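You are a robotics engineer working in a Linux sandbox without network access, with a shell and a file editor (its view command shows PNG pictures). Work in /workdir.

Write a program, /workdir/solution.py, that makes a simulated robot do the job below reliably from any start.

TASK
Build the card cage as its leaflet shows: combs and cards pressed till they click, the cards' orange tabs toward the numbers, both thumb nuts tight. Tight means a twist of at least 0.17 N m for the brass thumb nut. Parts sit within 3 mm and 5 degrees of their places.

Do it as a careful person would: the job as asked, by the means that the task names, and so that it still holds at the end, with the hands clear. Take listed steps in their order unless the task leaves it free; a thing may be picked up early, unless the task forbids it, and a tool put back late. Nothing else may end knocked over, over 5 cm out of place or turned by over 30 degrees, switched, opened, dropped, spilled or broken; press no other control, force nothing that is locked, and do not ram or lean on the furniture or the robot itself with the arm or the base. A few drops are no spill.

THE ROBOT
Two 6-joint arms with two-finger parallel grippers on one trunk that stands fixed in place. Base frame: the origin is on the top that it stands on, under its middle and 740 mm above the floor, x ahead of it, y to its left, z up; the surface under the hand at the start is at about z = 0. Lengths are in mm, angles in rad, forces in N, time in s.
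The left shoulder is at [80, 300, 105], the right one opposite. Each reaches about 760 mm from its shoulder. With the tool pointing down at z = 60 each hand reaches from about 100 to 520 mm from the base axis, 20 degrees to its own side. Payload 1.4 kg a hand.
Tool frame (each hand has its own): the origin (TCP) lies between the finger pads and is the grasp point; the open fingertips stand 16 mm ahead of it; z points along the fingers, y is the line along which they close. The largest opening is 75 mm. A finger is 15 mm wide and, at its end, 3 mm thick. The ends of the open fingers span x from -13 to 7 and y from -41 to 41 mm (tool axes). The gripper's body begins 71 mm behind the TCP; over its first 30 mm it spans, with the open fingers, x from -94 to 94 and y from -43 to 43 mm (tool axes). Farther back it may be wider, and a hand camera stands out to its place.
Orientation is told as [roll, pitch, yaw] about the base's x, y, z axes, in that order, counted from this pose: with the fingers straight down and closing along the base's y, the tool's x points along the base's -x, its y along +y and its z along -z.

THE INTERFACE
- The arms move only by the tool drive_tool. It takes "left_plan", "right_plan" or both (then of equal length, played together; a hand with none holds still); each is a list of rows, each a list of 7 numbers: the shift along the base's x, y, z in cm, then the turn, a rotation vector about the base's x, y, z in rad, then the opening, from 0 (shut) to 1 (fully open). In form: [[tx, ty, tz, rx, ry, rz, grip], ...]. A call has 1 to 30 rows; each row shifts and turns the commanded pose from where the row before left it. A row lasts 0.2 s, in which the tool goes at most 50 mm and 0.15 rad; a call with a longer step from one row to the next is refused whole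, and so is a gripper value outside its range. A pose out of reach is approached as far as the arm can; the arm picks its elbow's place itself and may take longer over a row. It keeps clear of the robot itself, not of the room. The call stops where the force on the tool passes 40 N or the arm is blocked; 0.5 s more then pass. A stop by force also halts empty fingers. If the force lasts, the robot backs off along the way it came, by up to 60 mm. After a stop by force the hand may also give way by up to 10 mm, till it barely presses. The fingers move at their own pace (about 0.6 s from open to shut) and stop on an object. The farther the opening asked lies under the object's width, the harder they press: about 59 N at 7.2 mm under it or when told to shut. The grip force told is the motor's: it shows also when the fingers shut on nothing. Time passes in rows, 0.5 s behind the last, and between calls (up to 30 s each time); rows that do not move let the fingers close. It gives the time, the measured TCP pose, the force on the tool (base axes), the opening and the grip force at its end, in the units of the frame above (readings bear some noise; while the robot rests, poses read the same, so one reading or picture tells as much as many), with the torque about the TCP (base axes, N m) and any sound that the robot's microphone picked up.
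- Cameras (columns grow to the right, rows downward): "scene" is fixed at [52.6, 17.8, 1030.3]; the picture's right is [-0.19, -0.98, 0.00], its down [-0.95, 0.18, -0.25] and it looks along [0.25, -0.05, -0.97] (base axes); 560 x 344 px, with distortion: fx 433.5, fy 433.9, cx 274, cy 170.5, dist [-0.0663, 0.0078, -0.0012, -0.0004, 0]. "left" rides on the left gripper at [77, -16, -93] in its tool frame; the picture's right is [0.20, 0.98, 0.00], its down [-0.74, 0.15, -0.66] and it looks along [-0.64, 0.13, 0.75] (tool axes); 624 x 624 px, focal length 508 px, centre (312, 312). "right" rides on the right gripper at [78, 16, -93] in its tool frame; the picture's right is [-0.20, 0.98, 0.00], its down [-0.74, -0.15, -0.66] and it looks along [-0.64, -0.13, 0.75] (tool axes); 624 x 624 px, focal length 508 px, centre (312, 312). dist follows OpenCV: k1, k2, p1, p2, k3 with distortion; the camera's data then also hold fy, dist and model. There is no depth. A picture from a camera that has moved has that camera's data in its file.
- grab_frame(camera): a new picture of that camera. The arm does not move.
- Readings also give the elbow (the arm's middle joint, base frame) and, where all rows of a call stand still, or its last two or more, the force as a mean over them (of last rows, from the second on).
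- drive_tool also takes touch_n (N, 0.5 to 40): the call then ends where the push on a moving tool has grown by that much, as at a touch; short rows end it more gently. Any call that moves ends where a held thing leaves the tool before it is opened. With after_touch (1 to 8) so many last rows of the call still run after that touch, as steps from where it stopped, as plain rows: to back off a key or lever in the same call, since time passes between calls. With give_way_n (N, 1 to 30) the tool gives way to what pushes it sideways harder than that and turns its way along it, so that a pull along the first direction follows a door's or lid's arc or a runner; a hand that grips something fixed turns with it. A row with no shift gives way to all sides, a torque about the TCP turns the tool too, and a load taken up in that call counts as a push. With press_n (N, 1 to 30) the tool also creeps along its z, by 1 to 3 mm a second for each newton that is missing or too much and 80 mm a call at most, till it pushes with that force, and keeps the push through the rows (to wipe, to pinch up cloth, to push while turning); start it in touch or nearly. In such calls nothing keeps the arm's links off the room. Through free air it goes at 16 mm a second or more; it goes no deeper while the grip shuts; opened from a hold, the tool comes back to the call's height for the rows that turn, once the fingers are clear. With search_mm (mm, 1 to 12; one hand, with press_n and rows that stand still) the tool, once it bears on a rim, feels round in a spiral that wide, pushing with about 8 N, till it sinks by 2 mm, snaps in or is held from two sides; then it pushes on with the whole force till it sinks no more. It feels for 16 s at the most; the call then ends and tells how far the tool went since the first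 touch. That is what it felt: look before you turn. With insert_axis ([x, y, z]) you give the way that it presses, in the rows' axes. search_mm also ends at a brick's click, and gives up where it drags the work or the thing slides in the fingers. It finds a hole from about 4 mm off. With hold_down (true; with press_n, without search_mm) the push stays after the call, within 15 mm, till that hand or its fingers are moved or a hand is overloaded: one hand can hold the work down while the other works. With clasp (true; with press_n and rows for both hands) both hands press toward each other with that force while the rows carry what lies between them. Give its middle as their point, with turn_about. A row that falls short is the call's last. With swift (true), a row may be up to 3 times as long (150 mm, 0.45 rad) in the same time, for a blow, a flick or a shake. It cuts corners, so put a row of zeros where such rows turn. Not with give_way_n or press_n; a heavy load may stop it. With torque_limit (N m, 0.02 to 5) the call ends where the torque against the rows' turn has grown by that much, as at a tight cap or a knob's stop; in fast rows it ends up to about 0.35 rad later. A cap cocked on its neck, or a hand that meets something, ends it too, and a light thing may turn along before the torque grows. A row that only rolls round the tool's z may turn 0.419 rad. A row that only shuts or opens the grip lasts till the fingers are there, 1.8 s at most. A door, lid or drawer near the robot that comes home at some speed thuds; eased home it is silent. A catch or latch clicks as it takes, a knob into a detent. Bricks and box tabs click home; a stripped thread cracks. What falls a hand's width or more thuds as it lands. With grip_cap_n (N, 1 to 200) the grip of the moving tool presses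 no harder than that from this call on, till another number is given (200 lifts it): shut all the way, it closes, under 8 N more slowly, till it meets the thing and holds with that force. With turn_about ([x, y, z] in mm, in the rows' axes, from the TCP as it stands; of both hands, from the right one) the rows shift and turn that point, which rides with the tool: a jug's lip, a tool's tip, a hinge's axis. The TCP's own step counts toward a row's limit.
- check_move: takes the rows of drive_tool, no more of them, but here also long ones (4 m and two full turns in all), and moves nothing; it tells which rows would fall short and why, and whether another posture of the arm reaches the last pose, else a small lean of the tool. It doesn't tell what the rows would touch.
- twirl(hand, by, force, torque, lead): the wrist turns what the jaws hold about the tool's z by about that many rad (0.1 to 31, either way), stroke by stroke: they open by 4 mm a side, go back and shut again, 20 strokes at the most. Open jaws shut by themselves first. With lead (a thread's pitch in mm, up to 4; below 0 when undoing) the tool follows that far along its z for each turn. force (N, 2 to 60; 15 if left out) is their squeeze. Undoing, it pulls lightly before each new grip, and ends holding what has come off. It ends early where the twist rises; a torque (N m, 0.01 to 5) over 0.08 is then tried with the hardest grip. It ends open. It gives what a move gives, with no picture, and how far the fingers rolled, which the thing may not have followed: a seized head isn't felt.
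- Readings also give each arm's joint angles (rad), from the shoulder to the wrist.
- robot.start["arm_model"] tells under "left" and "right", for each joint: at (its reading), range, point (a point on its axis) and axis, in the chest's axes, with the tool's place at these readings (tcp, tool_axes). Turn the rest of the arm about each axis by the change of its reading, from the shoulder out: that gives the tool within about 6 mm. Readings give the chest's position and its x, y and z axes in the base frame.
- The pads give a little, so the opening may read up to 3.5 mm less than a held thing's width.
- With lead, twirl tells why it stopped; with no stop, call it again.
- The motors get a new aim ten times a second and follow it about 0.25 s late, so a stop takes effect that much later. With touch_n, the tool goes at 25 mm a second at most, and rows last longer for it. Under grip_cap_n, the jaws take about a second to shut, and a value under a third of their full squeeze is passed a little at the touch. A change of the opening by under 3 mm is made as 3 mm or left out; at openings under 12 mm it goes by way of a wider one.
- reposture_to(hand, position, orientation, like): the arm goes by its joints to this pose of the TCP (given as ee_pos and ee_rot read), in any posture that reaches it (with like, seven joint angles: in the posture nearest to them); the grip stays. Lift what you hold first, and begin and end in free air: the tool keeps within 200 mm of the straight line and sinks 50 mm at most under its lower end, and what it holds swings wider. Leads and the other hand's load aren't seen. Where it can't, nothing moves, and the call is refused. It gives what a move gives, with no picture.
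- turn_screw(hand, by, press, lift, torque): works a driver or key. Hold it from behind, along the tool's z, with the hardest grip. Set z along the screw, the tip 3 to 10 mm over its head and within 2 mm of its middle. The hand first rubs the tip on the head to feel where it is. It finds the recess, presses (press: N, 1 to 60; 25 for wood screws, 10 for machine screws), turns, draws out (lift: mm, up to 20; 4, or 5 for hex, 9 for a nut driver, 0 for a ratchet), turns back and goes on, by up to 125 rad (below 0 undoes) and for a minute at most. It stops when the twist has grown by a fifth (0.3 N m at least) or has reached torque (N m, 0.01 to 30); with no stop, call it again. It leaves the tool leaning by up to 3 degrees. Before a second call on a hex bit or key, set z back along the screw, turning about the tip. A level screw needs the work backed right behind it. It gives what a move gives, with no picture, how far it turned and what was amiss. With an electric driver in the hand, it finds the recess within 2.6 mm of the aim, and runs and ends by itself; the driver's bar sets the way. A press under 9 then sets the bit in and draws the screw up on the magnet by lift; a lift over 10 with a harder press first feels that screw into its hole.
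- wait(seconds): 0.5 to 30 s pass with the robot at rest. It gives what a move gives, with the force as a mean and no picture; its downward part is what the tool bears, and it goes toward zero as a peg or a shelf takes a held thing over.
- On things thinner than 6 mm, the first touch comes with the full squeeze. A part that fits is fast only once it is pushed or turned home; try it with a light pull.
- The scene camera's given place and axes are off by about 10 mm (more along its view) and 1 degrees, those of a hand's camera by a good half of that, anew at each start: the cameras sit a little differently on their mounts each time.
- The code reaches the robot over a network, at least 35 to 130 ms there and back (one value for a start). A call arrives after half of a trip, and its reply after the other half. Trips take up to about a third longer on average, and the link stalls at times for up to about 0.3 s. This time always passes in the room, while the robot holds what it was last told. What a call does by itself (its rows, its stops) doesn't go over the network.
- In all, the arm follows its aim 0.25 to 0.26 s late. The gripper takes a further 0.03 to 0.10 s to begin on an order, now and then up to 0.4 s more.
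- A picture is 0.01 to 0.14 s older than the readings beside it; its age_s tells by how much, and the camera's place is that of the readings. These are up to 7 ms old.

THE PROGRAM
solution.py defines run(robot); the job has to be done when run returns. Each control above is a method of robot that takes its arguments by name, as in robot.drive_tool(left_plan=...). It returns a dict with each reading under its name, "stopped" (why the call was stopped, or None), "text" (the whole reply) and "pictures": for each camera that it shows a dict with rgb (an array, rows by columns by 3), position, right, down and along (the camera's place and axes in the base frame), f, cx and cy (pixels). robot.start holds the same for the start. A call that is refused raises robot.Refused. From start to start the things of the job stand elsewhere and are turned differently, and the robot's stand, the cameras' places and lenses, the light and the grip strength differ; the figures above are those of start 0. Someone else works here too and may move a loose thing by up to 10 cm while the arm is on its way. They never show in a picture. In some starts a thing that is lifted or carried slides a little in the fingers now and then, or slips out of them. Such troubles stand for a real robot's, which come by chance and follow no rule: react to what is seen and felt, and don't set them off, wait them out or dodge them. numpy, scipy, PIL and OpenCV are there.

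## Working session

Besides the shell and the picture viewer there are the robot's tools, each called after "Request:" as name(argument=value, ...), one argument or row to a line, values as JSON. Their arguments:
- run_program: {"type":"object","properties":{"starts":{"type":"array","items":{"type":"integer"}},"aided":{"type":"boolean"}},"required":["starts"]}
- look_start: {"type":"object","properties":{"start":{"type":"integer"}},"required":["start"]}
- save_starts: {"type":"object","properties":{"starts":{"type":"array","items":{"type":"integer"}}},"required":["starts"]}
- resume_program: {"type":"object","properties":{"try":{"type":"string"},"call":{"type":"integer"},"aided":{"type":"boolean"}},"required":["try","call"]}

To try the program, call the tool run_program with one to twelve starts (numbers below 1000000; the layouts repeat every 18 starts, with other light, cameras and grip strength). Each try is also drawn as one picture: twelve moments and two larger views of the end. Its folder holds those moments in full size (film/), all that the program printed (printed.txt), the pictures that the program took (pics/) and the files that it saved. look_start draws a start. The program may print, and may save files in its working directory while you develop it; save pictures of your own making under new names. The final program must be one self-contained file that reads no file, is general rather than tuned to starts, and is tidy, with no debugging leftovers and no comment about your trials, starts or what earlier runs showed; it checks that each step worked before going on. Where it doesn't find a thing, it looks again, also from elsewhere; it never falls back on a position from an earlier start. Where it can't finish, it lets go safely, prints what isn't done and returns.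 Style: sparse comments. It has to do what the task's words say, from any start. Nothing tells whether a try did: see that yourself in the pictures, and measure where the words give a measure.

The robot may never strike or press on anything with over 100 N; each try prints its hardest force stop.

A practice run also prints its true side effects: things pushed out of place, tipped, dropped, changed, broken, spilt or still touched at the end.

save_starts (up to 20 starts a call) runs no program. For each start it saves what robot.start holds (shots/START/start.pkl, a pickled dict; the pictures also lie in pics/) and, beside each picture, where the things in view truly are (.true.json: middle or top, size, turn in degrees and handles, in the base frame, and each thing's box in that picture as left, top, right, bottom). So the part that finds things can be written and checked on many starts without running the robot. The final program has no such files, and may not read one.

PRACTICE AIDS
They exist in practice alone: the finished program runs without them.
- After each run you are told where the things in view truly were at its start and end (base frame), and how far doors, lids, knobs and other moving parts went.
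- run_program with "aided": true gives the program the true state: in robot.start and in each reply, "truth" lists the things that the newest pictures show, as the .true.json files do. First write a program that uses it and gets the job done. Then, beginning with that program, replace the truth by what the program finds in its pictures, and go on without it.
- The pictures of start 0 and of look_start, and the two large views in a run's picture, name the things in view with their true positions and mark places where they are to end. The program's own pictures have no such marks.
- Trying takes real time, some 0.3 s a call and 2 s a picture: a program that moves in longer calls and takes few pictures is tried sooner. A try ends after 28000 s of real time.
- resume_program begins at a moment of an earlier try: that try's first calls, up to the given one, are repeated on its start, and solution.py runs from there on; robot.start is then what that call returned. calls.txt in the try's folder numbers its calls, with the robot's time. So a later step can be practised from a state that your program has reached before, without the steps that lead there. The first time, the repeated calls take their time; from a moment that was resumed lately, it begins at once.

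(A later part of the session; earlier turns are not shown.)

```bash
cd /workdir; cat lib/e_vision.py lib/f_find.py
```

```text
# ---------------------------------------------------------------- pictures

def camera_pose(picture):
    axes = np.array([picture['right'], picture['down'], picture['along']]).T
    return T(Rotation.from_matrix(axes).as_matrix(), picture['position'])


class View:
    """A picture with its camera's pose; `covers` are the (shape, pose) pairs of the robot that hide part of it."""

    def __init__(self, picture, C, white, covers=()):
        self.picture, self.C, self.white, self.covers = picture, C, white, list(covers)
        self.f, self.c = picture['f'], np.array([picture['cx'], picture['cy']]) - .5
        self.rgb = cv2.GaussianBlur(picture['rgb'].astype(np.float32), (0, 0), .7) / np.float32(white)
        self.size = np.array(self.rgb.shape[1::-1])

    @property
    def eye(self):
        return self.C[:3, 3]

    def project(self, X):
        local = (X - self.eye) @ self.C[:3, :3]
        return local[..., :2] / np.maximum(local[..., 2:], 1) * self.f + self.c

    def rays(self, U):
        flat = (np.asarray(U, float) - self.c) / self.f
        return unit(np.concatenate([flat, np.ones_like(flat[..., :1])], -1)) @ self.C[:3, :3].T

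    def sample(self, U):
        U = U.astype(np.float32)
        return cv2.remap(self.rgb, U[..., 0], U[..., 1], cv2.INTER_LINEAR, borderMode=cv2.BORDER_REPLICATE)

    def tones(self):
        return tone(cv2.resize(self.rgb, None, fx=.5, fy=.5, interpolation=cv2.INTER_AREA))

    def within(self, U, rim=3):
        return ((U > rim) & (U < self.size - 1 - rim)).all(-1)


def cast(things, eye, D):
    far, colour = np.full(len(D), np.inf), np.full(len(D), NOTHING)
    for shape, M in things:
        t, code = shape.cast(at(inv(M), eye), D @ M[:3, :3])
        hit = t < far
        far[hit], colour[hit] = t[hit], code[hit]
    return far, colour


def outline(view, shape, M, others):
    """The points of a shape's outline that a view should show, their normals, and the colours on both sides."""
    eye = at(inv(M), view.eye) - shape.P
    d1, d2, mark = (eye * shape.n1).sum(1), (eye * shape.n2).sum(1), shape.outside >= 0
    X = at(M, shape.P)
    U = view.project(X)
    i = np.nonzero(np.where(mark, d1 > .3 * norm(eye), d1 * d2 < 0) & view.within(U, 4))[0]
    X, U, mark = X[i], U[i], mark[i]
    if not len(i):
        return i, U, i, i
    N = unit(view.project(X + .3 * shape.tangent[i] @ M[:3, :3].T) - U)[:, ::-1] * [-1, 1]
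    out = np.where(mark[:, None], shape.n2[i], shape.n1[i] + shape.n2[i]) @ M[:3, :3].T
    N *= np.where(((view.project(X + .1 * out) - U) * N).sum(1) < 0, -1, 1)[:, None]
    rays = view.rays(np.vstack([U + k * N for k in (0, -1.5, 1.5, 3)]))
    far, colour = (a.reshape(4, -1) for a in cast([(shape, M), *others, *view.covers], view.eye, rays))
    distance = norm(X - view.eye)
    outside = np.where(mark, shape.outside[i], colour[2])
    ok = (far[0] > distance - .7) & (far[2:] > distance - 4).all(0) & (colour[:2] != HIDDEN).all(0)
    ok &= mark | (colour[1] == shape.inside[i]) & (outside != shape.inside[i])
    return i[ok], N[ok], shape.inside[i][ok], np.maximum(outside[ok], 0)


def edges(view, U, N, inside, outside, reach):
    """For each point, the offsets along its normal and how much each looks like the expected edge."""
    t = np.arange(-reach - 3, reach + 4)
    line = U[:, None] + t[:, None] * N[:, None]
    P = sum(view.sample(line + k * (N[:, ::-1] * [1, -1])[:, None]) for k in (-1.2, 0, 1.2)) / 3
    g = norm(P[:, :-2] - P[:, 2:])
    a, b, c = g[:, 1:-3], g[:, 2:-2], g[:, 3:-1]
    before, after = (P[:, :-6] + P[:, 1:-5]) / 2, (P[:, 6:] + P[:, 5:-1]) / 2
    q = np.zeros_like(b)
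    for k, m in set(zip(inside, outside)):
        rows = (inside == k) & (outside == m)
        inner, outer = tone(before[rows]), tone(after[rows])
        q[rows] = likeness(k, inner) * likeness(m, outer) * (1 - .8 * likeness(k, outer) * (k != CODE['other']))
    q *= (b >= a) & (b > c) & view.within(line[:, 3:-3], 2)
    faint = .012 + .03 * P[:, 3:-3].mean(-1)
    return t[3:-3] + np.clip(.5 * (a - c) / np.minimum(a - 2 * b + c, -1e-6), -.5, .5), q * b * b / (b * b + faint ** 2)


class Fit:
    """A shape's pose from its edges in some views, with M0 and cov as what was known before."""

    def __init__(self, shape, M0, cov, views, others=(), reach=(12, 6, 3), start=None):
        M, W0 = M0 if start is None else start, np.linalg.inv(cov)
        H, self.found, self.count, self.trace = W0, 0, 0, {}
        for R in reach:
            data = []
            for view in views:
                i, N, inside, outside = outline(view, shape, M, others)
                if len(i) > 2:
                    U = view.project(at(M, shape.P[i]))
                    data.append((view, shape.P[i], N, U, *edges(view, U, N, inside, outside, R)))
            for sigma in np.maximum(R * np.array([.7, .5, .35, .25, .17]), .7):
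                H, g, self.found, self.count = W0.copy(), -W0 @ gap(M, M0), 0, 0
                for view, P, N, U, t, q in data:
                    X = at(M, P)
                    V = view.project(X)
                    r = t - ((V - U) * N).sum(1)[:, None]
                    w = q * np.exp(-.5 * (r / sigma) ** 2)
                    r, w = (w * r).sum(1) / (w.sum(1) + 1e-9), w.sum(1) / (w.sum(1) + .15)
                    G = np.stack([((view.project(X + .1 * e) - V) * N).sum(1) * 10 for e in np.eye(3)], 1)
                    J = np.hstack([G, np.cross(X - M[:3, 3], G)])
                    weighted = J.T * w / (1.5 ** 2 + (sigma / 2) ** 2)
                    H += weighted @ J
                    g += weighted @ r
                    self.found += (w > .5).sum()
                    self.count += len(w)
                    self.trace[id(view)] = (V, N, r, w, P)  # dev
                M = nudge(M, np.linalg.solve(H, g))
        self.M, self.cov, self.share = M, np.linalg.inv(H), self.found / max(self.count, 1)


def shifts(shape, M, view, others, radius, most=1):
    """The picture shifts, within a radius, that best lay a shape's outline on edges."""
    i, N, inside, outside = outline(view, shape, M, others)
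    if len(i) < 6:
        return [np.zeros(2)]
    q = edges(view, view.project(at(M, shape.P[i])), N, inside, outside, int(radius * 1.42) + 2)[1]
    q = cv2.GaussianBlur(cv2.dilate(q, np.ones((1, 3))), (0, 1), 2)
    S = np.array(list(itertools.product(range(-radius, radius + 1, 2), repeat=2)), float)
    score = q[np.arange(len(i)), np.rint(S @ N.T).astype(int) + q.shape[1] // 2].mean(1)
    best = []
    for _ in range(most):
        best.append(S[score.argmax()])
        score[norm(S - best[-1]) < 12] = 0
    return best


def slid(M, shape, view, pixels):
    """M moved across a view by so many pixels."""
    depth = (at(M, shape.middle) - view.eye) @ view.C[:3, 2]
    return moved(M, view.C[:3, :2] @ (pixels / view.f) * depth)


def search(shape, M, cov, view, others):
    """The best fit in one view, looked for as widely as the doubt about the pose asks."""
    doubt = np.sqrt(cov.diagonal()[:3].sum()) * view.f / norm(at(M, shape.middle) - view.eye)
    if doubt < 7:
        return Fit(shape, M, cov, [view], others, (9, 5, 3))
    starts = [slid(M, shape, view, s) for s in shifts(shape, M, view, others, int(min(80, doubt * 2)), 4)]
    starts += [starts[0] @ T(p=[0, y, 0]) for y in (PITCH, -PITCH) if doubt > 30]
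    return max((Fit(shape, M, cov, [view], others, (16, 9, 5, 3), start) for start in starts), key=lambda fit: fit.found)


def table_white(views):
    """The colour of the lit table top in front of the robot."""
    grid, found = box(np.arange(60, 330, 6), np.arange(-340, 340, 6), [0]), []
    for view in views:
        U = view.project(grid)
        free = view.within(U) & np.isinf(cast(view.covers, view.eye, unit(grid - view.eye))[0])
        found += list(view.picture['rgb'][tuple(np.rint(U[free]).astype(int).T[::-1])] + .1)
    value = np.mean(found, 1)
    hues = np.array(found) / value[:, None]
    return hues[(norm(hues - np.median(hues, 0)) < .05) & (value > 60)].mean(0) * np.percentile(value, 65)


# ---------------------------------------------------------------- finding things

GRID = 2.5
CAMERA_DOUBT = spread(2.2, .008)


def refine(shape, M, cov, views, others):
    """Fits a shape in the views that show it best, each with its own camera error; gives share found and pose."""
    def worth(view):
        U = view.project(at(M, shape.P[outline(view, shape, M, others)[0]]))
        return len(U) * np.linalg.det(np.cov(U.T) + np.eye(2)) ** .3 if len(U) > 8 else 0

    near = [view for view in views if view.within(view.project(at(M, shape.corners[::3]))).any()]
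    fits = []
    for view in sorted(near, key=worth, reverse=True)[:6]:
        if fits and worth(view) == 0:
            break
        S = cov + CAMERA_DOUBT
        fits.append(fit := search(shape, M, S, view, others))
        if fit.share > .5:
            gain = cov @ np.linalg.inv(S)
            M, cov = nudge(M, gain @ gap(fit.M, M)), cov - gain @ (S - fit.cov) @ gain.T
    shares = sorted(fit.found / (fit.count + 3) for fit in fits) or [0]
    return np.average(shares, weights=np.linspace(1, 2, len(shares))), M


class Plan:
    """A patch of the table seen from above: maps of how well some views agree on a colour at a height."""

    def __init__(self, views, low, high, scenery):
        self.views, self.low, self.known = views, np.array(low, float), {}
        self.size = tuple(((np.array(high) - low) / GRID).astype(int)[::-1])
        self.ground = np.stack(np.meshgrid(*map(np.arange, self.size))[::-1], -1) * GRID + self.low
        for view in views:
            self.known[view] = (np.full(156 * 156, np.inf), np.full(156 * 156, NOTHING))
            self.cover(view.covers, [view])
        self.cover(scenery)

    def cover(self, things, views=None):
        """Notes known things, which hide what lies behind them and explain their own colour."""
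        self.layers = {}
        for view in views or self.views:
            pixels = (np.stack(np.meshgrid(np.arange(156), np.arange(156)), -1).reshape(-1, 2) + .5) * view.size / 156 - .5
            (far, colour), (nearest, colours) = cast(things, view.eye, view.rays(pixels)), self.known[view]
            colours[far < nearest] = colour[far < nearest]
            np.minimum(nearest, far, out=nearest)

    def layer(self, code, z):
        if (code, z) not in self.layers:
            X, total, weight = np.dstack([self.ground, np.full(self.size[::-1], z)]).astype(np.float32), 0, .5
            for view in self.views:
                far, colour = (a.reshape(156, 156) for a in self.known[view])
                explained = np.isin(colour, (code, HIDDEN, CODE['paper']))
                far = cv2.erode(np.where(explained, 0, np.minimum(far, 900)).astype(np.float32), np.ones((3, 3)))
                U = ((view.project(X) + .5) / view.size).astype(np.float32)
                like, far = (cv2.remap(a, U * len(a) - .5, None, cv2.INTER_LINEAR)
                             for a in (likeness(code, view.tones).astype(np.float32), far))
                distance = norm(X - view.eye)
                trust = (distance < far + 9) * ramp(distance, 750, 250)
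                total, weight = total + trust * like, weight + trust
            self.layers[code, z] = (total / weight).astype(np.float32)
        return self.layers[code, z]

    def candidates(self, shape, rest, turns, most, taken=()):
        """The best poses, with their scores, for a shape that rests in a given way and is turned by one of `turns`."""
        corners = at(rest, shape.corners)
        low, high = corners.min(0), corners.max(0)
        reach = np.arange(-(n := int(norm(corners[:, :2]).max() / GRID) + 5), n + 1) * GRID
        slices = []
        for share in (.6,) if high[2] - low[2] < 25 else (.3, .6, .93):
            z = round(low[2] + share * (high[2] - low[2]))
            X = at(inv(rest), box(reach, reach, [z]))
            masks = {}
            for E, code, _, _ in shape.parts:
                masks[code] = masks.get(code, False) | ((X @ E[:, :3].T + E[:, 3]).max(1) < 1.4).reshape(len(reach), -1)
            for code, mask in masks.items():
                if code > 0 and code != CODE['grey'] and mask.any():
                    inner, outer = (cv2.dilate(np.float32(mask), np.ones((k, k))) for k in (3, 9))
                    slices.append((self.layer(code, z), np.float32(mask / mask.sum() - .6 * (outer - inner) / (outer - inner).sum())))
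        scores = []
        for turn in turns:
            A = cv2.getRotationMatrix2D((n, n), np.degrees(turn), 1)
            scores.append(sum(cv2.filter2D(layer, -1, cv2.warpAffine(kernel, A, kernel.shape), borderType=cv2.BORDER_CONSTANT)
                              for layer, kernel in slices) / len(slices))
        best, turn, found = np.max(scores, 0), np.argmax(scores, 0), []
        for point in taken:
            best[norm((self.ground - point[:2]) / (55, 26)) < 1] = 0
        for _ in range(most):
            spot = np.unravel_index(best.argmax(), best.shape)
            found.append((best[spot], T(Rz(turns[turn[spot]]), [*self.ground[spot], 0]) @ rest))
            best[norm(self.ground - self.ground[spot]) < 10 + n * GRID * .4] = 0
        return found
```

```bash
cd /workdir; cat lib/g_arm.py lib/h_cell.py
```

```text
# ---------------------------------------------------------------- arms

def box_distances(balls, boxes):
    """For each ball (x, y, z, radius), how far it stays from the nearest of some boxes (pose, half sizes)."""
    axes = np.stack([inv(M)[:3] for M, _ in boxes], 1).reshape(-1, 4).astype(np.float32)
    half = np.array([h for _, h in boxes], np.float32).T[..., None]
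    points = np.c_[balls[:, :3], np.ones(len(balls))].astype(np.float32)
    out = np.abs(axes @ points.T).reshape(3, len(boxes), -1) - half
    return (np.sqrt((np.maximum(out, 0) ** 2).sum(0)) + np.minimum(out.max(0), 0)).min(0) - balls[:, 3]


def ball_distance(A, B):
    return (norm(A[:, None, :3] - B[:, :3]) - A[:, None, 3] - B[:, 3]).min()


def carried(M, balls):
    return np.c_[at(M, balls[:, :3]), balls[:, 3]]


def between(A, B, n):
    """n poses along the straight way from A to B, ending with B."""
    return [nudge(A, gap(B, A) * (k + 1) / n) for k in range(n)]


PLAY = np.r_[np.full(3, 1.), np.full(3, .003)]
STIFFNESS = np.array([110., 150, 110, 13, 9, 9])


class Arm:
    """One arm. Its true pose is its read pose, corrected by what the cameras have shown.

    Its share of the cell's state holds the offsets of its joints, its base and its camera, and its passing play.
    """

    def __init__(self, cell, side, index):
        self.cell, self.side = cell, side
        self.errors, self.slack = slice(index, index + 21), slice(index + 15, index + 21)
        self.held, self.G, self.hold, self.grip, self.q = None, None, None, 1., None
        self.read(cell.robot.start)
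        self.told_mount = inv(self.reading) @ camera_pose(cell.robot.start['pictures'][side])
        self.mount = self.told_mount
        self.white = np.full(3, 120.)

    def read(self, reply):
        roll, pitch, yaw = reply[self.side + '_ee_rot']
        self.width = reply[self.side + '_grip_width']
        self.force, self.torque = (np.array(reply[self.side + key]) for key in ('_contact_force', '_wrist_torque'))
        self.note(T(Rz(yaw) @ Ry(pitch) @ Rx(roll) @ DOWN, reply[self.side + '_ee_pos']))

    def note(self, reading):
        q = ik(self.side, reading)
        way = 0 if self.q is None else norm(q - self.q)
        if way > .004:
            self.cell.forget(self.slack, np.diag(PLAY ** 2), .85 * np.exp(-way / .5))
        self.reading, self.q = reading, q
        if self.held:
            self.held.M = self.tool @ inv(self.G)

    def pose(self, q, state=None):
        x = (self.cell.state if state is None else state)[self.errors]
        return nudge(moved(fk(self.side, q + x[:6]), x[6:9]), x[15:])

    def camera(self, q, state=None):
        x = (self.cell.state if state is None else state)[self.errors]
        return self.pose(q, state) @ nudge(self.mount, x[9:15])

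    def solve(self, M):
        x = self.cell.state[self.errors]
        return ik(self.side, moved(nudge(M, -x[15:]), -x[6:9])) - x[:6]

    @property
    def tool(self):
        return self.pose(self.q)

    @property
    def other(self):
        return next(arm for arm in self.cell.arms if arm is not self)

    def covers(self):
        """The solids of this arm, as far as they hide things from its own camera."""
        x = self.cell.state[self.errors]
        shoulder, elbow, root, _, swivel = chain(self.side, self.q + x[:6])[0] + x[6:9]
        return hand_covers(self.tool, self.width) + [link_cover(shoulder, elbow), link_cover(root, swivel)]

    def balls(self, q, width):
        """Balls that enclose the upper arm, the rest of the links, and the hand."""
        x = self.cell.state[self.errors]
        (shoulder, elbow, root, wrist, swivel), tool = chain(self.side, q + x[:6])
        upper = np.c_[np.linspace(shoulder, elbow, 6) + x[6:9], np.full(6, 46)]
        fore = np.c_[np.vstack([np.linspace(root, wrist, 5), swivel]) + x[6:9], np.full(6, 46)]
        return upper, fore, carried(moved(tool, x[6:9] + x[15:18]), hand_balls(width))

    def clearance(self, qs, width=None, load=None, ignore=(), other=None, floor=0):
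        """How far each posture stays from all things, and from a floor; `load` is a held shape with its grasp."""
        width = self.width if width is None else width
        boxes = self.cell.boxes([self.held, *ignore])
        theirs = np.vstack(self.other.balls(*(other or (self.other.q, self.other.width))))
        result = []
        for q in qs:
            upper, fore, hand = self.balls(q, width)
            if load:
                hand = np.vstack([hand, carried(self.pose(q) @ inv(load[1]), load[0].balls)])
            mine = np.vstack([upper[2:], fore, hand])
            near = theirs[norm(theirs[:, :3] - hand[0, :3]) < 330]
            room = min(box_distances(mine, boxes).min(), ball_distance(hand, upper), ball_distance(mine[:10], theirs),
                       ball_distance(hand, near) if len(near) else np.inf)
            result.append((room, (mine[:, 2] - mine[:, 3]).min() - floor))
        return np.array(result).reshape(-1, 2)

    @property
    def load(self):
        return self.held and (self.held.shape, self.G)

    # ---- moving

    def call(self, control, **arguments):
        reply = getattr(self.cell.robot, control)(**arguments)
        for arm in self.cell.arms:
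            arm.read(reply)
        self.cell.clicks += 'snap' in str(reply.get('heard'))
        return reply

    def play(self, qs, rest=0, free=False, **options):
        """Goes through postures, one a row, as steps from where the arm is read; `free` if nothing is to stop it."""
        poses = [self.reading] + [fk(self.side, q) for q in qs]
        rows = [[*(d[:3] / 10), *d[3:], self.grip] for d in map(gap, poses[1:], poses)] + [[0] * 6 + [self.grip]] * rest
        for k in range(0, len(rows), 30):
            reply = self.call('drive_tool', **{self.side + '_plan': np.array(rows[k:k + 30], float).tolist()}, **options)
            if reply['stopped'] and free:
                raise Trouble('stopped on the way: %s' % reply['stopped'])
            if reply['stopped']:
                break
        return reply

    def glide(self, M, step=8., **options):
        """Goes along a straight line."""
        d = gap(M, self.tool)
        qs = [self.solve(N) for N in between(self.tool, M, int(max(norm(d[:3]) / step, norm(d[3:]) / .08)) + 1)]
        if min(map(leeway, qs)) < -.03:
            raise Trouble('out of reach')
        return self.play([np.clip(q, LOW + .005, HIGH - .005) for q in qs], **options)

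    def push(self, force, point):
        """A step toward pressing straight down on a point with a force, free of side loads."""
        J = np.array([gap(fk(self.side, self.q + 1e-5 * e), self.reading) for e in np.eye(6)])
        missing = np.r_[force * UP - self.force, np.cross(point - self.tool[:3, 3], UP) * force / 1000 - self.torque]
        step = -.5 * (J * [100, 100, 100, 1e5, 1e5, 1e5]) @ missing / STIFFNESS
        return self.play([self.q + step * k / 3 for k in (1, 2, 3)], rest=3)

    def settle(self, M, within=.7, points=((0, 0, 0),), tries=4):
        """Corrects the pose till some points that ride with the tool are close enough to their places."""
        for _ in range(tries):
            if norm((at(M, points) - at(self.tool, points)) * [1, 1, .5]).max() < within:
                break
            self.glide(M)

    def open(self, width):
        self.grip = float(np.clip(width / 75, 0, 1))
        self.play([], rest=1)

    def shut(self, force=200):
        self.grip = 0.
        self.play([], rest=1, grip_cap_n=force)

    def sweep(self, a, b, step):
        """Postures from a to b, about `step` mm apart."""
        n = int(np.abs(b - a) @ [480, 450, 350, 260, 200, 170] * .7 / step) + 1
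        return list(np.linspace(a, b, n + 1)[1:])

    def route(self, goal):
        """Corner postures of a way to a goal that keeps well off everything between its ends."""
        ends = np.array([self.q, goal])
        margins = self.clearance(ends, load=self.load, floor=55) - 1.5
        tips = np.array([self.pose(q)[:3, 3] for q in ends])

        def free(a, b, want):
            qs = self.sweep(a, b, 12)
            if min(map(leeway, qs)) < min(0, leeway(ends[0])):
                return False
            for some in (qs[2::5], qs):
                away = norm(np.array([self.pose(q)[:3, 3] for q in some]).reshape(-1, 1, 3) - tips)
                need = np.minimum(want, (margins + want * away[..., None] / (120, 70)).min(1))
                if (self.clearance(some, load=self.load, floor=55) < need).any():
                    return False
            return True

        def raised(q, by):
            return np.clip(q + by * np.array([0, -1, .3, .5, 0, 0]), LOW + .05, HIGH - .05)

        for want in (30, 14):
            for by in (0, .15, .3, .55):
                way = [ends[0], raised(ends[0], by), raised(goal, by), goal] if by else list(ends)
                if all(free(a, b, want) for a, b in zip(way, way[1:])):
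                    return way
            trees = [[[q]] for q in ends]
            for k in range(500):
                tree, rest = trees[k % 2], trees[1 - k % 2]
                aim = ends[RNG.integers(2)] + RNG.normal(0, .55, 6) + [0, -.25, 0, 0, 0, 0]
                aim = np.clip(aim, LOW + .08, HIGH - .08)
                branch = min(tree, key=lambda way: norm(way[-1] - aim))
                aim = branch[-1] + unit(aim - branch[-1]) * min(norm(aim - branch[-1]), RNG.uniform(.1, .9))
                if free(branch[-1], aim, want):
                    tree.append(branch + [aim])
                    nearest = min(rest, key=lambda way: norm(way[-1] - aim))
                    if free(aim, nearest[-1], want):
                        way = (tree[-1] + nearest[::-1])[::1 - k % 2 * 2]
                        for i in range(len(way) - 2, 0, -1):
                            if free(way[i - 1], way[i + 1], want):
                                del way[i]
                        return way
        raise NoWay('no free way')

    def move(self, goal):
        """Goes to a posture through free air."""
        for _ in range(3):
            way = self.route(goal)
            fine = np.array([way[0]] + [q for a, b in zip(way, way[1:]) for q in self.sweep(a, b, 4)])
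            poses = [fk(self.side, q) for q in fine]
            steps = [max(norm(d[:3]) / 38, norm(d[3:]) / .125) for d in map(gap, poses[1:], poses)]
            length = np.r_[0, np.cumsum(steps)]
            rows = np.arange(int(length[-1] + 2.5), 0, -1)
            pace = np.minimum(1, np.minimum(rows - 1, rows[::-1]) / 2.5 + .3)
            marks = np.cumsum(pace) / pace.sum() * length[-1]
            self.play(np.array([np.interp(marks, length, joint) for joint in fine.T]).T, free=True)
            if norm(self.q - goal) < .15:
                return
        raise Trouble('the arm does not get there')

    def park(self):
        if norm(self.q - PARK[self.side]) > .1:
            self.move(PARK[self.side])

    # ---- looking

    def look(self):
        reply = self.cell.robot.grab_frame(camera=self.side)
        picture = reply['pictures'][self.side]
        self.cell.clicks += 'snap' in str(reply.get('heard'))
        self.note(camera_pose(picture) @ inv(self.told_mount))
        view = View(picture, self.camera(self.q), self.white, self.covers() + self.other.covers() + [(CAMERA, self.other.tool)])
        view.arm, view.q = self, self.q
        return view

    def find_mount(self, pictures):
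        """Where the camera sits on the hand, from the outline of the open fingers."""
        shape, views = finger_outline(75), [View(picture, self.told_mount, self.white) for picture in pictures]
        starts = [moved(slid(T(), shape, views[0], s), depth * self.told_mount[:3, 2])
                  for s in shifts(shape, T(), views[0], [], 56, 2) for depth in (0, -8, 8)]
        fits = [Fit(shape, T(), spread(6, .008), views[:1], reach=(20, 14, 9, 5), start=M) for M in starts]
        fit = Fit(shape, T(), spread(6, .008), views, reach=(5, 3), start=max(fits, key=lambda fit: fit.found).M)
        if fit.share > .55:
            self.mount = inv(fit.M) @ self.told_mount
        else:
            self.cell.forget(slice(self.errors.start + 9, self.slack.start), spread(5, .008))


# ---------------------------------------------------------------- the work cell

FRAME, PART = slice(0, 6), slice(6, 12)
PARK = {side: np.array([.1 * sign, -.4, .35, 1.2, 0, 0]) for side, sign in SIGN.items()}


def block(x, y, z):
    V = box(x, y, z)
    return T(p=V.mean(0)), np.ptp(V, axis=0) / 2


class Cell:
    """The robot and what it knows of the room.

    A Kalman filter joins the errors of the cage's pose, of the pose of the part in work, and of both arms.
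    """

    def __init__(self, robot):
        self.robot, self.things, self.cage, self.part, self.clicks = robot, [Thing('trunk', TRUNK, T())], None, None, 0
        arm = np.r_[np.full(6, .03), 8, 8, 3, np.full(3, .6), np.full(3, .003), PLAY]
        self.state, self.cov = np.zeros(54), np.diag(np.r_[np.ones(12), arm, arm] ** 2)
        self.arms = [Arm(self, side, 12 + 21 * k) for k, side in enumerate(SIGN)]
        self.unseen = [block((130, 900), (-900, 900), (0, 85)), block((370, 900), (-900, 900), (0, 275)),
                       block((600, 900), (-900, 900), (0, 1500)), block((-900, 900), (-900, -420), (0, 1500))]

    def boxes(self, ignore=()):
        return self.unseen + [(thing.M @ M, half) for thing in self.things if thing not in ignore
                              for M, half in thing.shape.bulk]

    def scenery(self, *ignore):
        return [(thing.shape, thing.M) for thing in self.things if thing not in ignore]

    def add(self, thing):
        self.things.append(thing)
        return thing

    def forget(self, which, cov, keep=0.):
        self.state[which] *= keep
        self.cov[which] *= keep
        self.cov[:, which] *= keep
        self.cov[which, which] += (1 - keep ** 2) * cov

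    def fix_frame(self):
        """From now on everything is told relative to where the cage is taken to be."""
        self.cov -= self.cov[:, FRAME] @ np.linalg.solve(self.cov[FRAME, FRAME] + spread(.01, 1e-5), self.cov[FRAME])

    def focus(self, part, cov):
        """Makes a part the one in work; its spread is along the tool's axes if it is held."""
        self.part = part
        self.forget(PART, cov)

    def holder(self, thing):
        return next((arm for arm in self.arms if arm.held is thing), None)

    def where(self, thing, state):
        arm = self.holder(thing)
        if arm:
            return arm.pose(arm.q, state) @ nudge(T(), state[PART]) @ inv(arm.G)
        return nudge(thing.M, state[FRAME if thing is self.cage else PART])

    def sight(self, view, thing, share=.5, least=12):
        """Fits the cage or the part in work in an arm's newest view, and refines the state."""
        def seen(state):
            return gap(view.C @ inv(view.arm.camera(view.q, state)) @ self.where(thing, state), thing.M)

        view.C = view.arm.camera(view.q)
        H = np.array([seen(self.state + 1e-4 * e) / 1e-4 for e in np.eye(len(self.state))]).T
        S = H @ self.cov @ H.T + spread(.2, .001)
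        fit = search(thing.shape, thing.M, S, view, self.scenery(thing))
        d = gap(fit.M, thing.M)
        if fit.share < share or fit.found < least or d @ np.linalg.solve(S, d) > 45:
            return None
        gain = self.cov @ H.T @ np.linalg.inv(S)
        self.state, self.cov = self.state + gain @ d, self.cov - gain @ (S - fit.cov) @ gain.T
        for each in filter(None, (self.cage, self.part)):
            each.M = self.where(each, self.state)
            arm = self.holder(each)
            if arm:
                arm.G = inv(each.M) @ arm.tool
        self.state[:12] = 0
        view.C, view.covers[:5] = view.arm.camera(view.q), view.arm.covers()
        return fit

    def observe(self, arm):
        """A new view, in which the cage corrects the arm."""
        view = arm.look()
        view.anchor = self.cage.M if self.cage and self.sight(view, self.cage, least=30) else None
        return view

    def shown(self, C, points, scenery):
        """Which points a camera at C would see."""
        local = at(inv(C), points)
        far, _ = cast(scenery, C[:3, 3], unit(points - C[:3, 3]))
        return (np.abs(local[:, :2]).max(1) < .58 * local[:, 2]) & (far > norm(local) - 3)

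    def viewpoints(self, arm, points, distance, prefer, ignore=(), passing=()):
        """The best free postures from which an arm's camera sees some points, clear of postures of the other arm."""
        target, options, best = points.mean(0), [], []
        others = [(q, arm.other.width) for q in (arm.other.q, *passing)]
        for turn, steep, roll, far in itertools.product(
                np.arange(16) * PI / 8, (.55, .8, 1.05, 1.3), np.arange(-3, 4) * .45, (1, 1.3, 1.7, 2.2)):
            R = Rz(turn) @ Ry(steep) @ [[0, 0, 1], [1, 0, 0], [0, 1, 0]] @ Rz(roll)
            C = T(R @ Rx(-.26), target - R[:, 2] * distance * far)
            q = ik(arm.side, C @ inv(arm.mount))
            if leeway(q) > .03:
                options.append((prefer(C, q) + far - 1 + .5 * abs(steep - 1) + .12 * norm(q - arm.q), C))
        scenery = self.scenery(arm.held, *ignore) + arm.other.covers() + [(CAMERA, arm.other.tool)]
        for cost, C in sorted(options, key=first):
            if len(best) == 3 and cost > best[-1][0]:
                break
            q = arm.solve(C @ inv(arm.mount))
            if leeway(q) > .05 and all(arm.clearance([q], load=arm.load, other=other).min() > 28 for other in others):
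                shown = self.shown(C, points, scenery + hand_covers(arm.pose(q), arm.width))
                best = sorted(best + [(cost + 4 * (1 - shown.mean()), q)] * int(shown.any()), key=first)[:3]
        return [q for _, q in best]

    def aim(self, arm, points, distance, prefer, **options):
        """Moves an arm's camera to where it sees some points; tells whether it could."""
        for q in self.viewpoints(arm, points, distance, prefer, **options):
            with contextlib.suppress(NoWay):
                arm.move(q)
                return True
        return False

    def glance(self, arm, points, distance, earlier=(), **options):
        """A view of some points, from another side than the earlier views if that can be had; or None."""
        middle = points.mean(0)

        def alike(C, q):
            return sum(max(0, 1 - norm(unit(middle - view.eye) - unit(middle - C[:3, 3])) / .5)
                       * (1 + max(0, 1 - norm(view.q - q))) for view in earlier)

        arm.other.park()
        return self.observe(arm) if self.aim(arm, points, distance, alike, **options) else None

    def scan(self, low, high, times, views):
        """Adds views till each free spot of a patch of the table has been seen so many times."""
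        points = box(*(np.arange(a + 20, b, 40) for a, b in zip(low, high)), [5])
        solid = [(thing.M @ M, half) for thing in self.things for M, half in thing.shape.bulk]
        points = points[box_distances(np.c_[points, np.zeros(len(points))], solid) > 5]
        points = points[np.isinf([cast(self.scenery(), p, UP[None])[0][0] for p in points])]
        near = norm(points[:, None] - points) < 150

        def covered(view):
            return self.shown(view.C, points, self.scenery() + view.covers) & (norm(points - view.eye) < 480)

        need = times - sum(map(covered, views), np.zeros(len(points)))
        for arm in sorted(self.arms, key=lambda arm: -norm(arm.q - PARK[arm.side])):
            while (wanted := (need > 0) & (points[:, 1] * SIGN[arm.side] > -20)).any():
                group = near[np.argmax((near @ (need * wanted)) * wanted)] & wanted
                earlier = [view for view in views if self.shown(view.C, points[group], []).mean() > .5]
                need[group] -= .5
                if view := self.glance(arm, points[group], 280, earlier):
                    views.append(view)
                    need -= covered(view) * np.where(group, .5, 1)
        return views
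```

```bash
cd /workdir; cat lib/i_kinds.py lib/j_survey.py lib/k_plan.py
```

```text
# ---------------------------------------------------------------- kinds of parts

X, Y = np.eye(3)[:2]
Grasp = collections.namedtuple('Grasp', 'cost G width')


def grasps(width, points, closings, approach, pitches, cost=0., depth=16):
    """Tool poses in a part's frame: each point lies `depth` ahead of the TCP, with the tool pitched about it."""
    found = []
    for (k, point), closing, pitch in itertools.product(enumerate(points), closings, pitches):
        R = np.array([np.cross(closing, approach), closing, approach]).T @ Ry(pitch)
        G = T(R, point - depth * R[:, 2] - 6.5 * abs(np.sin(pitch)) * approach * (depth > 15))
        found.append(Grasp(cost + .1 * k + 2 * (pitch - pitches[0]) ** 2, G, width))
    return found


def turns(n, span=2 * PI):
    return np.arange(n) * span / n


def likes(n, height=None):
    """The moves that take a part into itself: n turns, and turning it over if its height is given."""
    upright = [T(Rz(a)) for a in turns(n)]
    return upright + [M @ T(Rx(PI), [0, 0, height]) for M in upright if height]


@dataclasses.dataclass(eq=False)
class Kind:
    """What the parts of one kind share. Heights count from the seat."""
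    rests: list  # ways to rest at the start: pose and turns
    fallen: list  # further ways to rest after a fall
    doubt: np.ndarray  # spread of a pose that the plan has given
    stand: Shape = None
    likes: list = None
    grasps: list = None
    stages: tuple = ()  # heights at which it is lined up, and how closely
    caught: float = 0.  # below this height it is on its way into the seat
    seated: float = 1.8  # below this height it has arrived
    points: tuple = ((0, 0, 0),)  # what has to meet the cage
    clicks: bool = False


PITCHES = (-.2, -.35, -.05, -.5, .12, -.65, .3, -.8)
FEW = (-.2, -.5, .12, -.75)
FLAT = spread([4, 4, 1.], [.015, .015, .05])
COMBS = Kind(
    [(T(), turns(60, PI)), (T(Ry(PI / 2), [-17.6, 0, 6]), turns(120))], [], FLAT, None, likes(2),
    grasps(12, box([0], (0, 14, -14, 42, -42), [18]), [X], -UP, PITCHES)
    + grasps(35.2, box([-4.4], (14, -14, 42, -42, 70, -70, 91, -91), [17.6]), [UP, -UP], -X, FEW)
    + grasps(12, box([0], (42, -42, 14, -14, 70, -70), [16]), [X], UP, FEW, .3),
    ((15, 1.2),), 7, 1.8, ((0, PIN_Y, 0), (0, -PIN_Y, 0)), True)
CARD_KIND = Kind(
    [(T(p=[0, 0, 5]), turns(48))], [(T(Rx(s * PI / 2), [0, s * 31, 2]), turns(48)) for s in (1, -1)], FLAT,
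    HOLDER, likes(1),
    grasps(1.6, box((-2, -14, 12), [0], [45]), [Y, -Y], -UP, PITCHES)
    + grasps(1.6, box([31], [0], (30, 42)), [Y, -Y], -X, FEW, .5),
    ((27, 1.5), (10, 1.)), 7.5, 1.8, ((-40, 0, 7), (40, 0, 7)), True)
PILLARS = Kind(
    [(T(p=[0, 0, 4]), [0])], [(T(Ry(PI / 2), [-34, 0, 7.45]), turns(24, PI))], FLAT, PEG, likes(24, 68.3),
    grasps(15, box([0], [0], (42, 52, 30)), [Y], -UP, (-.5, -.7, -.9, -1.1), depth=8)
    + grasps(15, box([-5.7], [0], (34, 50, 18)), [Y], -X, (-.2, -.5, .2, .5), .5),
    ((90, 1.),), 79)
BARS = Kind(
    [(T(p=[0, 0, 6]), turns(60, PI))], [], spread([4, 4, 4.], [.1, .1, .04]), None, likes(2),
    grasps(20, box([0], (14, -14, 42, -42), [1.6]), [X], -UP, PITCHES)
    + grasps(20, box([0], (42, -42, 70, -70), [6.6]), [X], UP, FEW, .3),
    ((22, 1.2),), 12, 2.2, ((0, STUD_Y, 0), (0, -STUD_Y, 0)))
NUTS = Kind(
    [(T(), [0])], [], FLAT, None, likes(24, 13), grasps(24.8, box([0], [0], [2.5]), [Y], -UP, (*PITCHES, .45, .6)),
    ((13.5, 1.),), 7.5, 7.5)
TRAYS = Kind([(T(), turns(9, PI / 2))], [], FLAT)
RESTS = Kind([(T(), turns(12, PI))], [], FLAT)

# The leaflet's steps: name, shape, kind and seat.
STEPS = ([('comb', COMB, COMBS, T(p=[x, 0, 0])) for x in (PIN_X, -PIN_X)]
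         + [(name + ' card', CARD[name], CARD_KIND, T(p=[0, (3 - k) * PITCH, 5.9])) for k, name in enumerate(CARDS)]
         + [('pillar', PILLAR, PILLARS, T(p=[0, y, 0])) for y in (STUD_Y, -STUD_Y)]
         + [('bar', BAR, BARS, T(p=[0, 0, 68.3]))]
         + [('nut', NUT, NUTS, T(p=[0, y, 76.5])) for y in (STUD_Y, -STUD_Y)])


# ---------------------------------------------------------------- getting to know the room

PLAINNESS = ('bar', 'red card', 'green card', 'yellow card', 'blue card', 'pillar', 'nut', 'black card', 'comb',
             'white card')


def learn_camera(arm):
    """Finds the camera's white and its place on the hand."""
    views = []
    for turn in (0, .45, .9):
        q = ik(arm.side, T(DOWN, [220, 300 * SIGN[arm.side], 140]))
        arm.move(np.r_[-turn * SIGN[arm.side], q[1:]])
        views.append(arm.look())
    arm.white = table_white(views)
    arm.find_mount([view.picture for view in views])
    arm.park()


def find_cage(cell):
    for y, arm in itertools.product((-140, 60, -300, 260), cell.arms[::-1]):
        view = cell.glance(arm, box((300, 480), (y - 130, y + 130), [10]), 400)
        if view is None:
            continue
        plan = Plan([view], (200, y - 300), (600, y + 300), [])
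        for score, M in plan.candidates(BOARD_TOP, T(p=[0, 0, BOARD]), np.arange(-6, 7) * .08, 2):
            cell.cage = Thing('cage', CAGE, M)
            cell.forget(FRAME, spread([25, 25, .3], [.001, .001, .1]))
            if score > .1 and cell.sight(view, cell.cage, .6, 100):
                cell.add(cell.cage)
                return arm
            cell.cage = None
    raise Trouble('the cage is not to be seen')


def calibrate(cell, arm):
    """Learns an arm's errors from views of the cage."""
    views = []
    for _ in range(9):
        view = cell.glance(arm, at(cell.cage.M, box((-50, 0, 50), np.arange(-2, 3) * 55, [13])), 240, views)
        views += [view] if view else []
        anchored = [view for view in views if view.anchor is not None]
        if len(anchored) == 5:
            break
    return anchored


def patch(cell, x=(-400, 240), y=(-365, 485)):
    """Corners of a patch of the table, given from the cage's middle."""
    middle = cell.cage.M[:2, 3]
    return np.maximum(middle + (x[0], y[0]), (20, -900)), middle + (x[1], y[1])


def find_leaflet(cell, views):
    for times in (2, 4):
        cell.scan(*patch(cell, (60, 140), (-340, 340)), times, views)
        plan = Plan(views, *patch(cell, (50, 220), (-365, 400)), cell.scenery())
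        score, M = plan.candidates(LEAFLET_FOOT, T(), np.arange(-20, 21) * .015, 1)[0]
        if score > .35:
            cell.add(Thing('leaflet', LEAFLET, M @ T(p=[85, 0, 0])))
            cell.unseen.pop()
            return


def variants(thing, M):
    """Poses that are easily mistaken for M."""
    if thing.kind is COMBS:
        over = [M @ T(Rx(PI), [0, 0, 35.2])] if M[2, 2] < .5 else []
        return [M @ T(p=[0, y, 0]) for y in (14, -14, 28, -28)] + over
    if thing.kind is BARS:
        level = T(Rz(np.arctan2(-M[0, 1], M[1, 1])), at(M, BAR.middle))
        return [level @ T(Ry(roll)) @ T(p=-BAR.middle) for roll in (0, .25, -.25, .5, -.5)]
    return [M @ T(Rz(PI))] if thing.kind is CARD_KIND else []


def find(cell, things, views, low, high, fallen=False):
    """Looks for things within a patch of the table, and gives those that it has not found."""
    plan, missing = Plan(views, low, high, cell.scenery()), []
    for thing in things:
        kind = thing.kind
        stand = [kind.stand] if kind.stand and not fallen else []
        taken = [each.centre for each in cell.things if each.name == 'stand' and kind is RESTS]

        def tried(M):
            return refine(thing.shape, M, kind.doubt, views, cell.scenery() + [(shape, M) for shape in stand])

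        options = [option for rest, angles in kind.rests + kind.fallen * fallen
                   for option in plan.candidates(thing.shape, rest, angles, 3, taken)]
        fits = [tried(M) for score, M in options if score > max(.15, .65 * max(map(first, options)))]
        for share, M in sorted(fits, key=first, reverse=True)[:1 + (kind is COMBS)]:
            fits += map(tried, variants(thing, M) if share > .25 else [])
        share, M = max(fits, key=first, default=(0, None))
        if share > (.6 if kind is RESTS else .47):
            thing.M = M
            new = [thing] + [Thing('stand', shape, M) for shape in stand]
            plan.cover([(each.shape, each.M) for each in map(cell.add, new)])
        else:
            missing.append(thing)
    return missing


def explore(cell):
    """Calibrates the arms and finds everything; gives the parts."""
    for arm in cell.arms:
        arm.park()
    for arm in cell.arms:
        learn_camera(arm)
    arm = find_cage(cell)
    views = calibrate(cell, arm)
    cell.add(Thing('bench', BENCH, cell.cage.M))
    cell.unseen[1:] = [block((cell.cage.M[0, 3] + 62, 900), (-900, 900), (0, 275))]
    views += calibrate(cell, arm.other)
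    cell.fix_frame()
    for view in views:
        D = cell.cage.M @ inv(view.anchor)
        view.C, view.covers = D @ view.C, [(shape, D @ M) for shape, M in view.covers]
    cell.things[-1].M = cell.cage.M
    find_leaflet(cell, views)
    parts = [Thing(name, shape, kind=kind) for name, shape, kind, _ in STEPS]
    missing = [Thing('tray', TRAY, kind=TRAYS)] + sorted(parts, key=lambda part: PLAINNESS.index(part.name))
    missing += [Thing('rest', REST, kind=RESTS) for _ in range(2)]
    for times in (3, 5, 8):
        missing = find(cell, missing, cell.scan(*patch(cell), times, views), *patch(cell))
        if not set(missing) & set(parts):
            break
    del cell.unseen[0]
    return parts


# ---------------------------------------------------------------- planning holds

# An arm with its tool's pose G in a part's frame. The fingers open by `spare` beyond the part's width, and come
# in at G @ askew where they cannot come in squarely.
Hold = collections.namedtuple('Hold', 'cost arm G width spare askew', defaults=[np.eye(4)])
Way = collections.namedtuple('Way', 'cost first meeting last')
APPROACH, LIFT, HAND_OVER = 45, 40, 3.
SKEWS = [(.3 + 3 * abs(lean) + .2 * short, T(p=[0, 0, 16 - short]) @ T(Rx(lean)) @ T(p=[0, 0, -16]))
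         for lean in (0, .12, -.12, .24, -.24) for short in (0, 2, 4) if lean or short]


def back(tool, by):
    return moved(tool, -by * tool[:3, 2])


def ease(arm, poses, least=.03):
    """The cost and the postures of some tool poses; None if one is out of reach."""
    qs = []
    for M in poses:
        qs.append(arm.solve(M))
        if leeway(qs[-1]) < least:
            return None
    return .03 / (min(map(leeway, qs)) + .02) + .1 * qs[0][5] ** 2 + .3 * qs[0][4] ** 2, qs


def tightness(room):
    return 4 / max(room, .1) ** 1.2


def room_for(arm, part, qs, width):
    return arm.clearance(qs, width, ignore=[part], other=(PARK[arm.other.side], 75))[:, 0].min()


def best_hold(arm, part, M, grasp, rise, spares, askew=np.eye(4)):
    """The best way for an arm to hold a part at M by a grasp, under any of the part's likenesses; or None."""
    options, best = [], None
    for like in part.kind.likes:
        tool = M @ like @ grasp.G @ askew
        if tool[2, 2] < -.3 and (way := ease(arm, [tool, moved(tool, rise * UP), back(tool, APPROACH)])):
            options.append((*way, like @ grasp.G))
    for cost, qs, G in sorted(options, key=first):
        for spare in spares:
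            if best and best.cost <= cost + tightness(spare / 2 + 1):
                break
            balls = carried(M @ G @ askew, hand_balls(grasp.width + spare))
            if (balls[:, 2] - balls[:, 3]).min() > .2 and room_for(arm, part, qs[:1], grasp.width + spare) > 1:
                room = room_for(arm, part, [*qs, (qs[0] + qs[2]) / 2], grasp.width + spare)
                total = cost + tightness(min(room, spare / 2 + 1))
                if room > 1 and (not best or total < best.cost):
                    best = Hold(total, arm, G, grasp.width, spare, askew)
    return best and best._replace(cost=best.cost + grasp.cost)


def stand_of(cell, part):
    return next((thing for thing in cell.things if thing.name == 'stand' and norm(gap(thing.M, part.M)[:3]) < 10), None)


def rise(cell, part):
    """How far a part has to be lifted to be free."""
    x, y, z = np.abs(at(inv(cell.cage.M), part.M[:3, 3]))
    pinned = part.kind is PILLARS and x < 5 and abs(y - STUD_Y) < 5
    return max(LIFT, (STUD_TOP + 12 - z) * pinned)


def ways_to_take(cell, part):
    """Holds by which a part can be picked up, the best first."""
    def holds(extra, askew):
        found = (best_hold(arm, part, part.M, grasp, rise(cell, part), (24, 14, 8), askew)
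                 for arm in cell.arms for grasp in part.kind.grasps)
        return [hold._replace(cost=hold.cost + extra) for hold in found if hold]

    ways = holds(0, np.eye(4))
    for extra, askew in sorted(SKEWS, key=first):
        if min(map(first, ways), default=np.inf) > extra + .9 and not stand_of(cell, part):
            ways += holds(extra, askew)
    return sorted(ways, key=first)


@functools.cache
def meeting_poses(side):
    places = RNG.uniform((170, -150, 150), (340, 150, 320), (8000, 3))
    return [M for M in map(T, Rotation.random(8000, RNG).as_matrix(), places) if leeway(ik(side, M)) > .12]


def meeting(part, giver, taker):
    """A posture of the giver in which the other arm can take a part over, and that arm's hold; or None."""
    def hand(hold, G, away):
        return carried(back(G, away), hand_balls(hold.width + 20))

    def apart(G, stages):
        return min(ball_distance(hand(giver, giver.G, a), hand(taker, G, b)) for a, b in stages)

    options = [(apart(G, [(0, 0)]), G) for G in (like @ taker.G for like in part.kind.likes)]
    for room, G in sorted(options, key=first, reverse=True)[:2]:
        if room < 7 or apart(G, [(0, 20), (0, APPROACH), (20, 0), (APPROACH, 0)]) < 7:
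            continue
        step = inv(giver.G) @ G
        ranked = [(min(leeway(ik(giver.arm.side, M)), leeway(ik(taker.arm.side, M @ step))), M)
                  for M in meeting_poses(giver.arm.side)]
        for _, M in sorted(ranked, key=first, reverse=True)[:15]:
            mine, theirs = (ease(hold.arm, [N, back(N, APPROACH)], .1) for hold, N in ((giver, M), (taker, M @ step)))
            if not mine or not theirs:
                continue
            a, b = mine[1][0], theirs[1][0]
            alone = giver.arm.clearance(mine[1], giver.width, (part.shape, giver.G), [part], (PARK[taker.arm.side], 75))
            rooms = [taker.arm.clearance(theirs[1], taker.width + 20, None, [part], (a, giver.width), 60).min(),
                     giver.arm.clearance(mine[1], giver.width + 20, None, [part], (b, taker.width), 60).min()]
            if alone.min() > 20 and min(rooms) > 6:
                return a, taker._replace(G=G, spare=20)
    return None


def first_holds(cell, part):
    arm = cell.holder(part)
    return [arm.hold._replace(cost=0, G=arm.G)] if arm else ways_to_take(cell, part)


def plan(cell, part, goal):
    """The cheapest way of a part to a pose, with at most two hand-overs; or None."""
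    def ending(arm, grasp):
        return best_hold(arm, part, goal, grasp, part.kind.stages[0][0] + 10, (12, 7))

    def met(a, b):
        key = a.arm, id(a.G), id(b.G)
        if key not in known:
            known[key] = meeting(part, a, b)
        return known[key]

    starts, known = first_holds(cell, part), {}
    ways = [(a.cost + b.cost, [a, b]) for a in starts if (b := ending(a.arm, Grasp(0, a.G, a.width)))]
    if starts and part.kind is not NUTS and min(map(first, ways), default=np.inf) > HAND_OVER + starts[0].cost:
        ends = sorted(filter(None, (ending(arm, grasp) for arm in cell.arms for grasp in part.kind.grasps)), key=first)
        ways += [(a.cost + HAND_OVER + b.cost, [a, b, b]) for a in starts for b in ends if a.arm is not b.arm]
        for arm in cell.arms:
            ways += [(a.cost + 2 * HAND_OVER + grasp.cost + b.cost, [a, Hold(0, arm.other, *grasp[1:], 20), b, b])
                     for a in [a for a in starts if a.arm is arm][:12] for grasp in part.kind.grasps
                     for b in [b for b in ends if b.arm is arm][:12]]
    for cost, holds in sorted(ways, key=first):
        if all(met(a, b) for a, b in zip(holds[:-2], holds[1:])):
            return Way(cost, holds[0], met(*holds[:2]) if len(holds) > 2 else None, holds[-1])
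    return None


def free_places(cell, part):
    """Poses for a part on the bare table, the roomiest and handiest first."""
    boxes, rests = cell.boxes([part]), [rest for rest, _ in part.kind.rests + part.kind.fallen]
    poses = [T(Rz(turn), spot) @ rest for spot in box(np.arange(160, 350, 20), np.arange(-300, 200, 20), [0])
             for rest in rests for turn in ([0] if part.kind is NUTS else turns(4))]
    rooms = [box_distances(carried(M, part.shape.balls[::3]), boxes).min() for M in poses]
    ranked = [(.1 * norm(M[:2, 3] - (270, -100)) - min(room, 45), M) for M, room in zip(poses, rooms) if room > 12]
    return [M for _, M in sorted(ranked, key=first)[:60]]


def hemmed_in(cell, part):
    """Whether a part would be hard to pick up beside the built cage."""
    things = cell.things
    cell.things = [thing for thing in things if thing.kind in (None, TRAYS, RESTS, NUTS)]
    cell.things += [Thing(name, shape, cell.cage.M @ seat) for name, shape, kind, seat in STEPS if kind is not NUTS]
    cost = min(map(first, ways_to_take(cell, part)), default=np.inf)
    cell.things = things
    return cost


def turning_holds(cell, nut):
    """The holds, all round a nut on its stud, through which one arm can best turn it clockwise."""
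    options = []
    for arm, grasp in itertools.product(cell.arms, NUTS.grasps):
        holds = []
        for turn in -turns(48):
            G = T(Rz(turn)) @ grasp.G
            way = ease(arm, [nut.M @ G, moved(nut.M @ G, 8 * UP), back(nut.M @ G, 25)], .07)
            free = way and room_for(arm, nut, way[1][:1], grasp.width + 12) > 2
            holds.append(Hold(way[0] + grasp.cost, arm, G, grasp.width, 12) if free else None)
        for k, n in itertools.product(range(48), (4, 6, 8, 11, 14, 17)):
            run = (holds + holds)[k:k + n]
            if all(run) and ease(arm, [back(nut.M @ run[0].G, APPROACH)]):
                options.append((np.mean([hold.cost for hold in run]) + 10 / n, run))
    if not options:
        raise Trouble('no arm can turn it')
    return min(options, key=first)[1]
```

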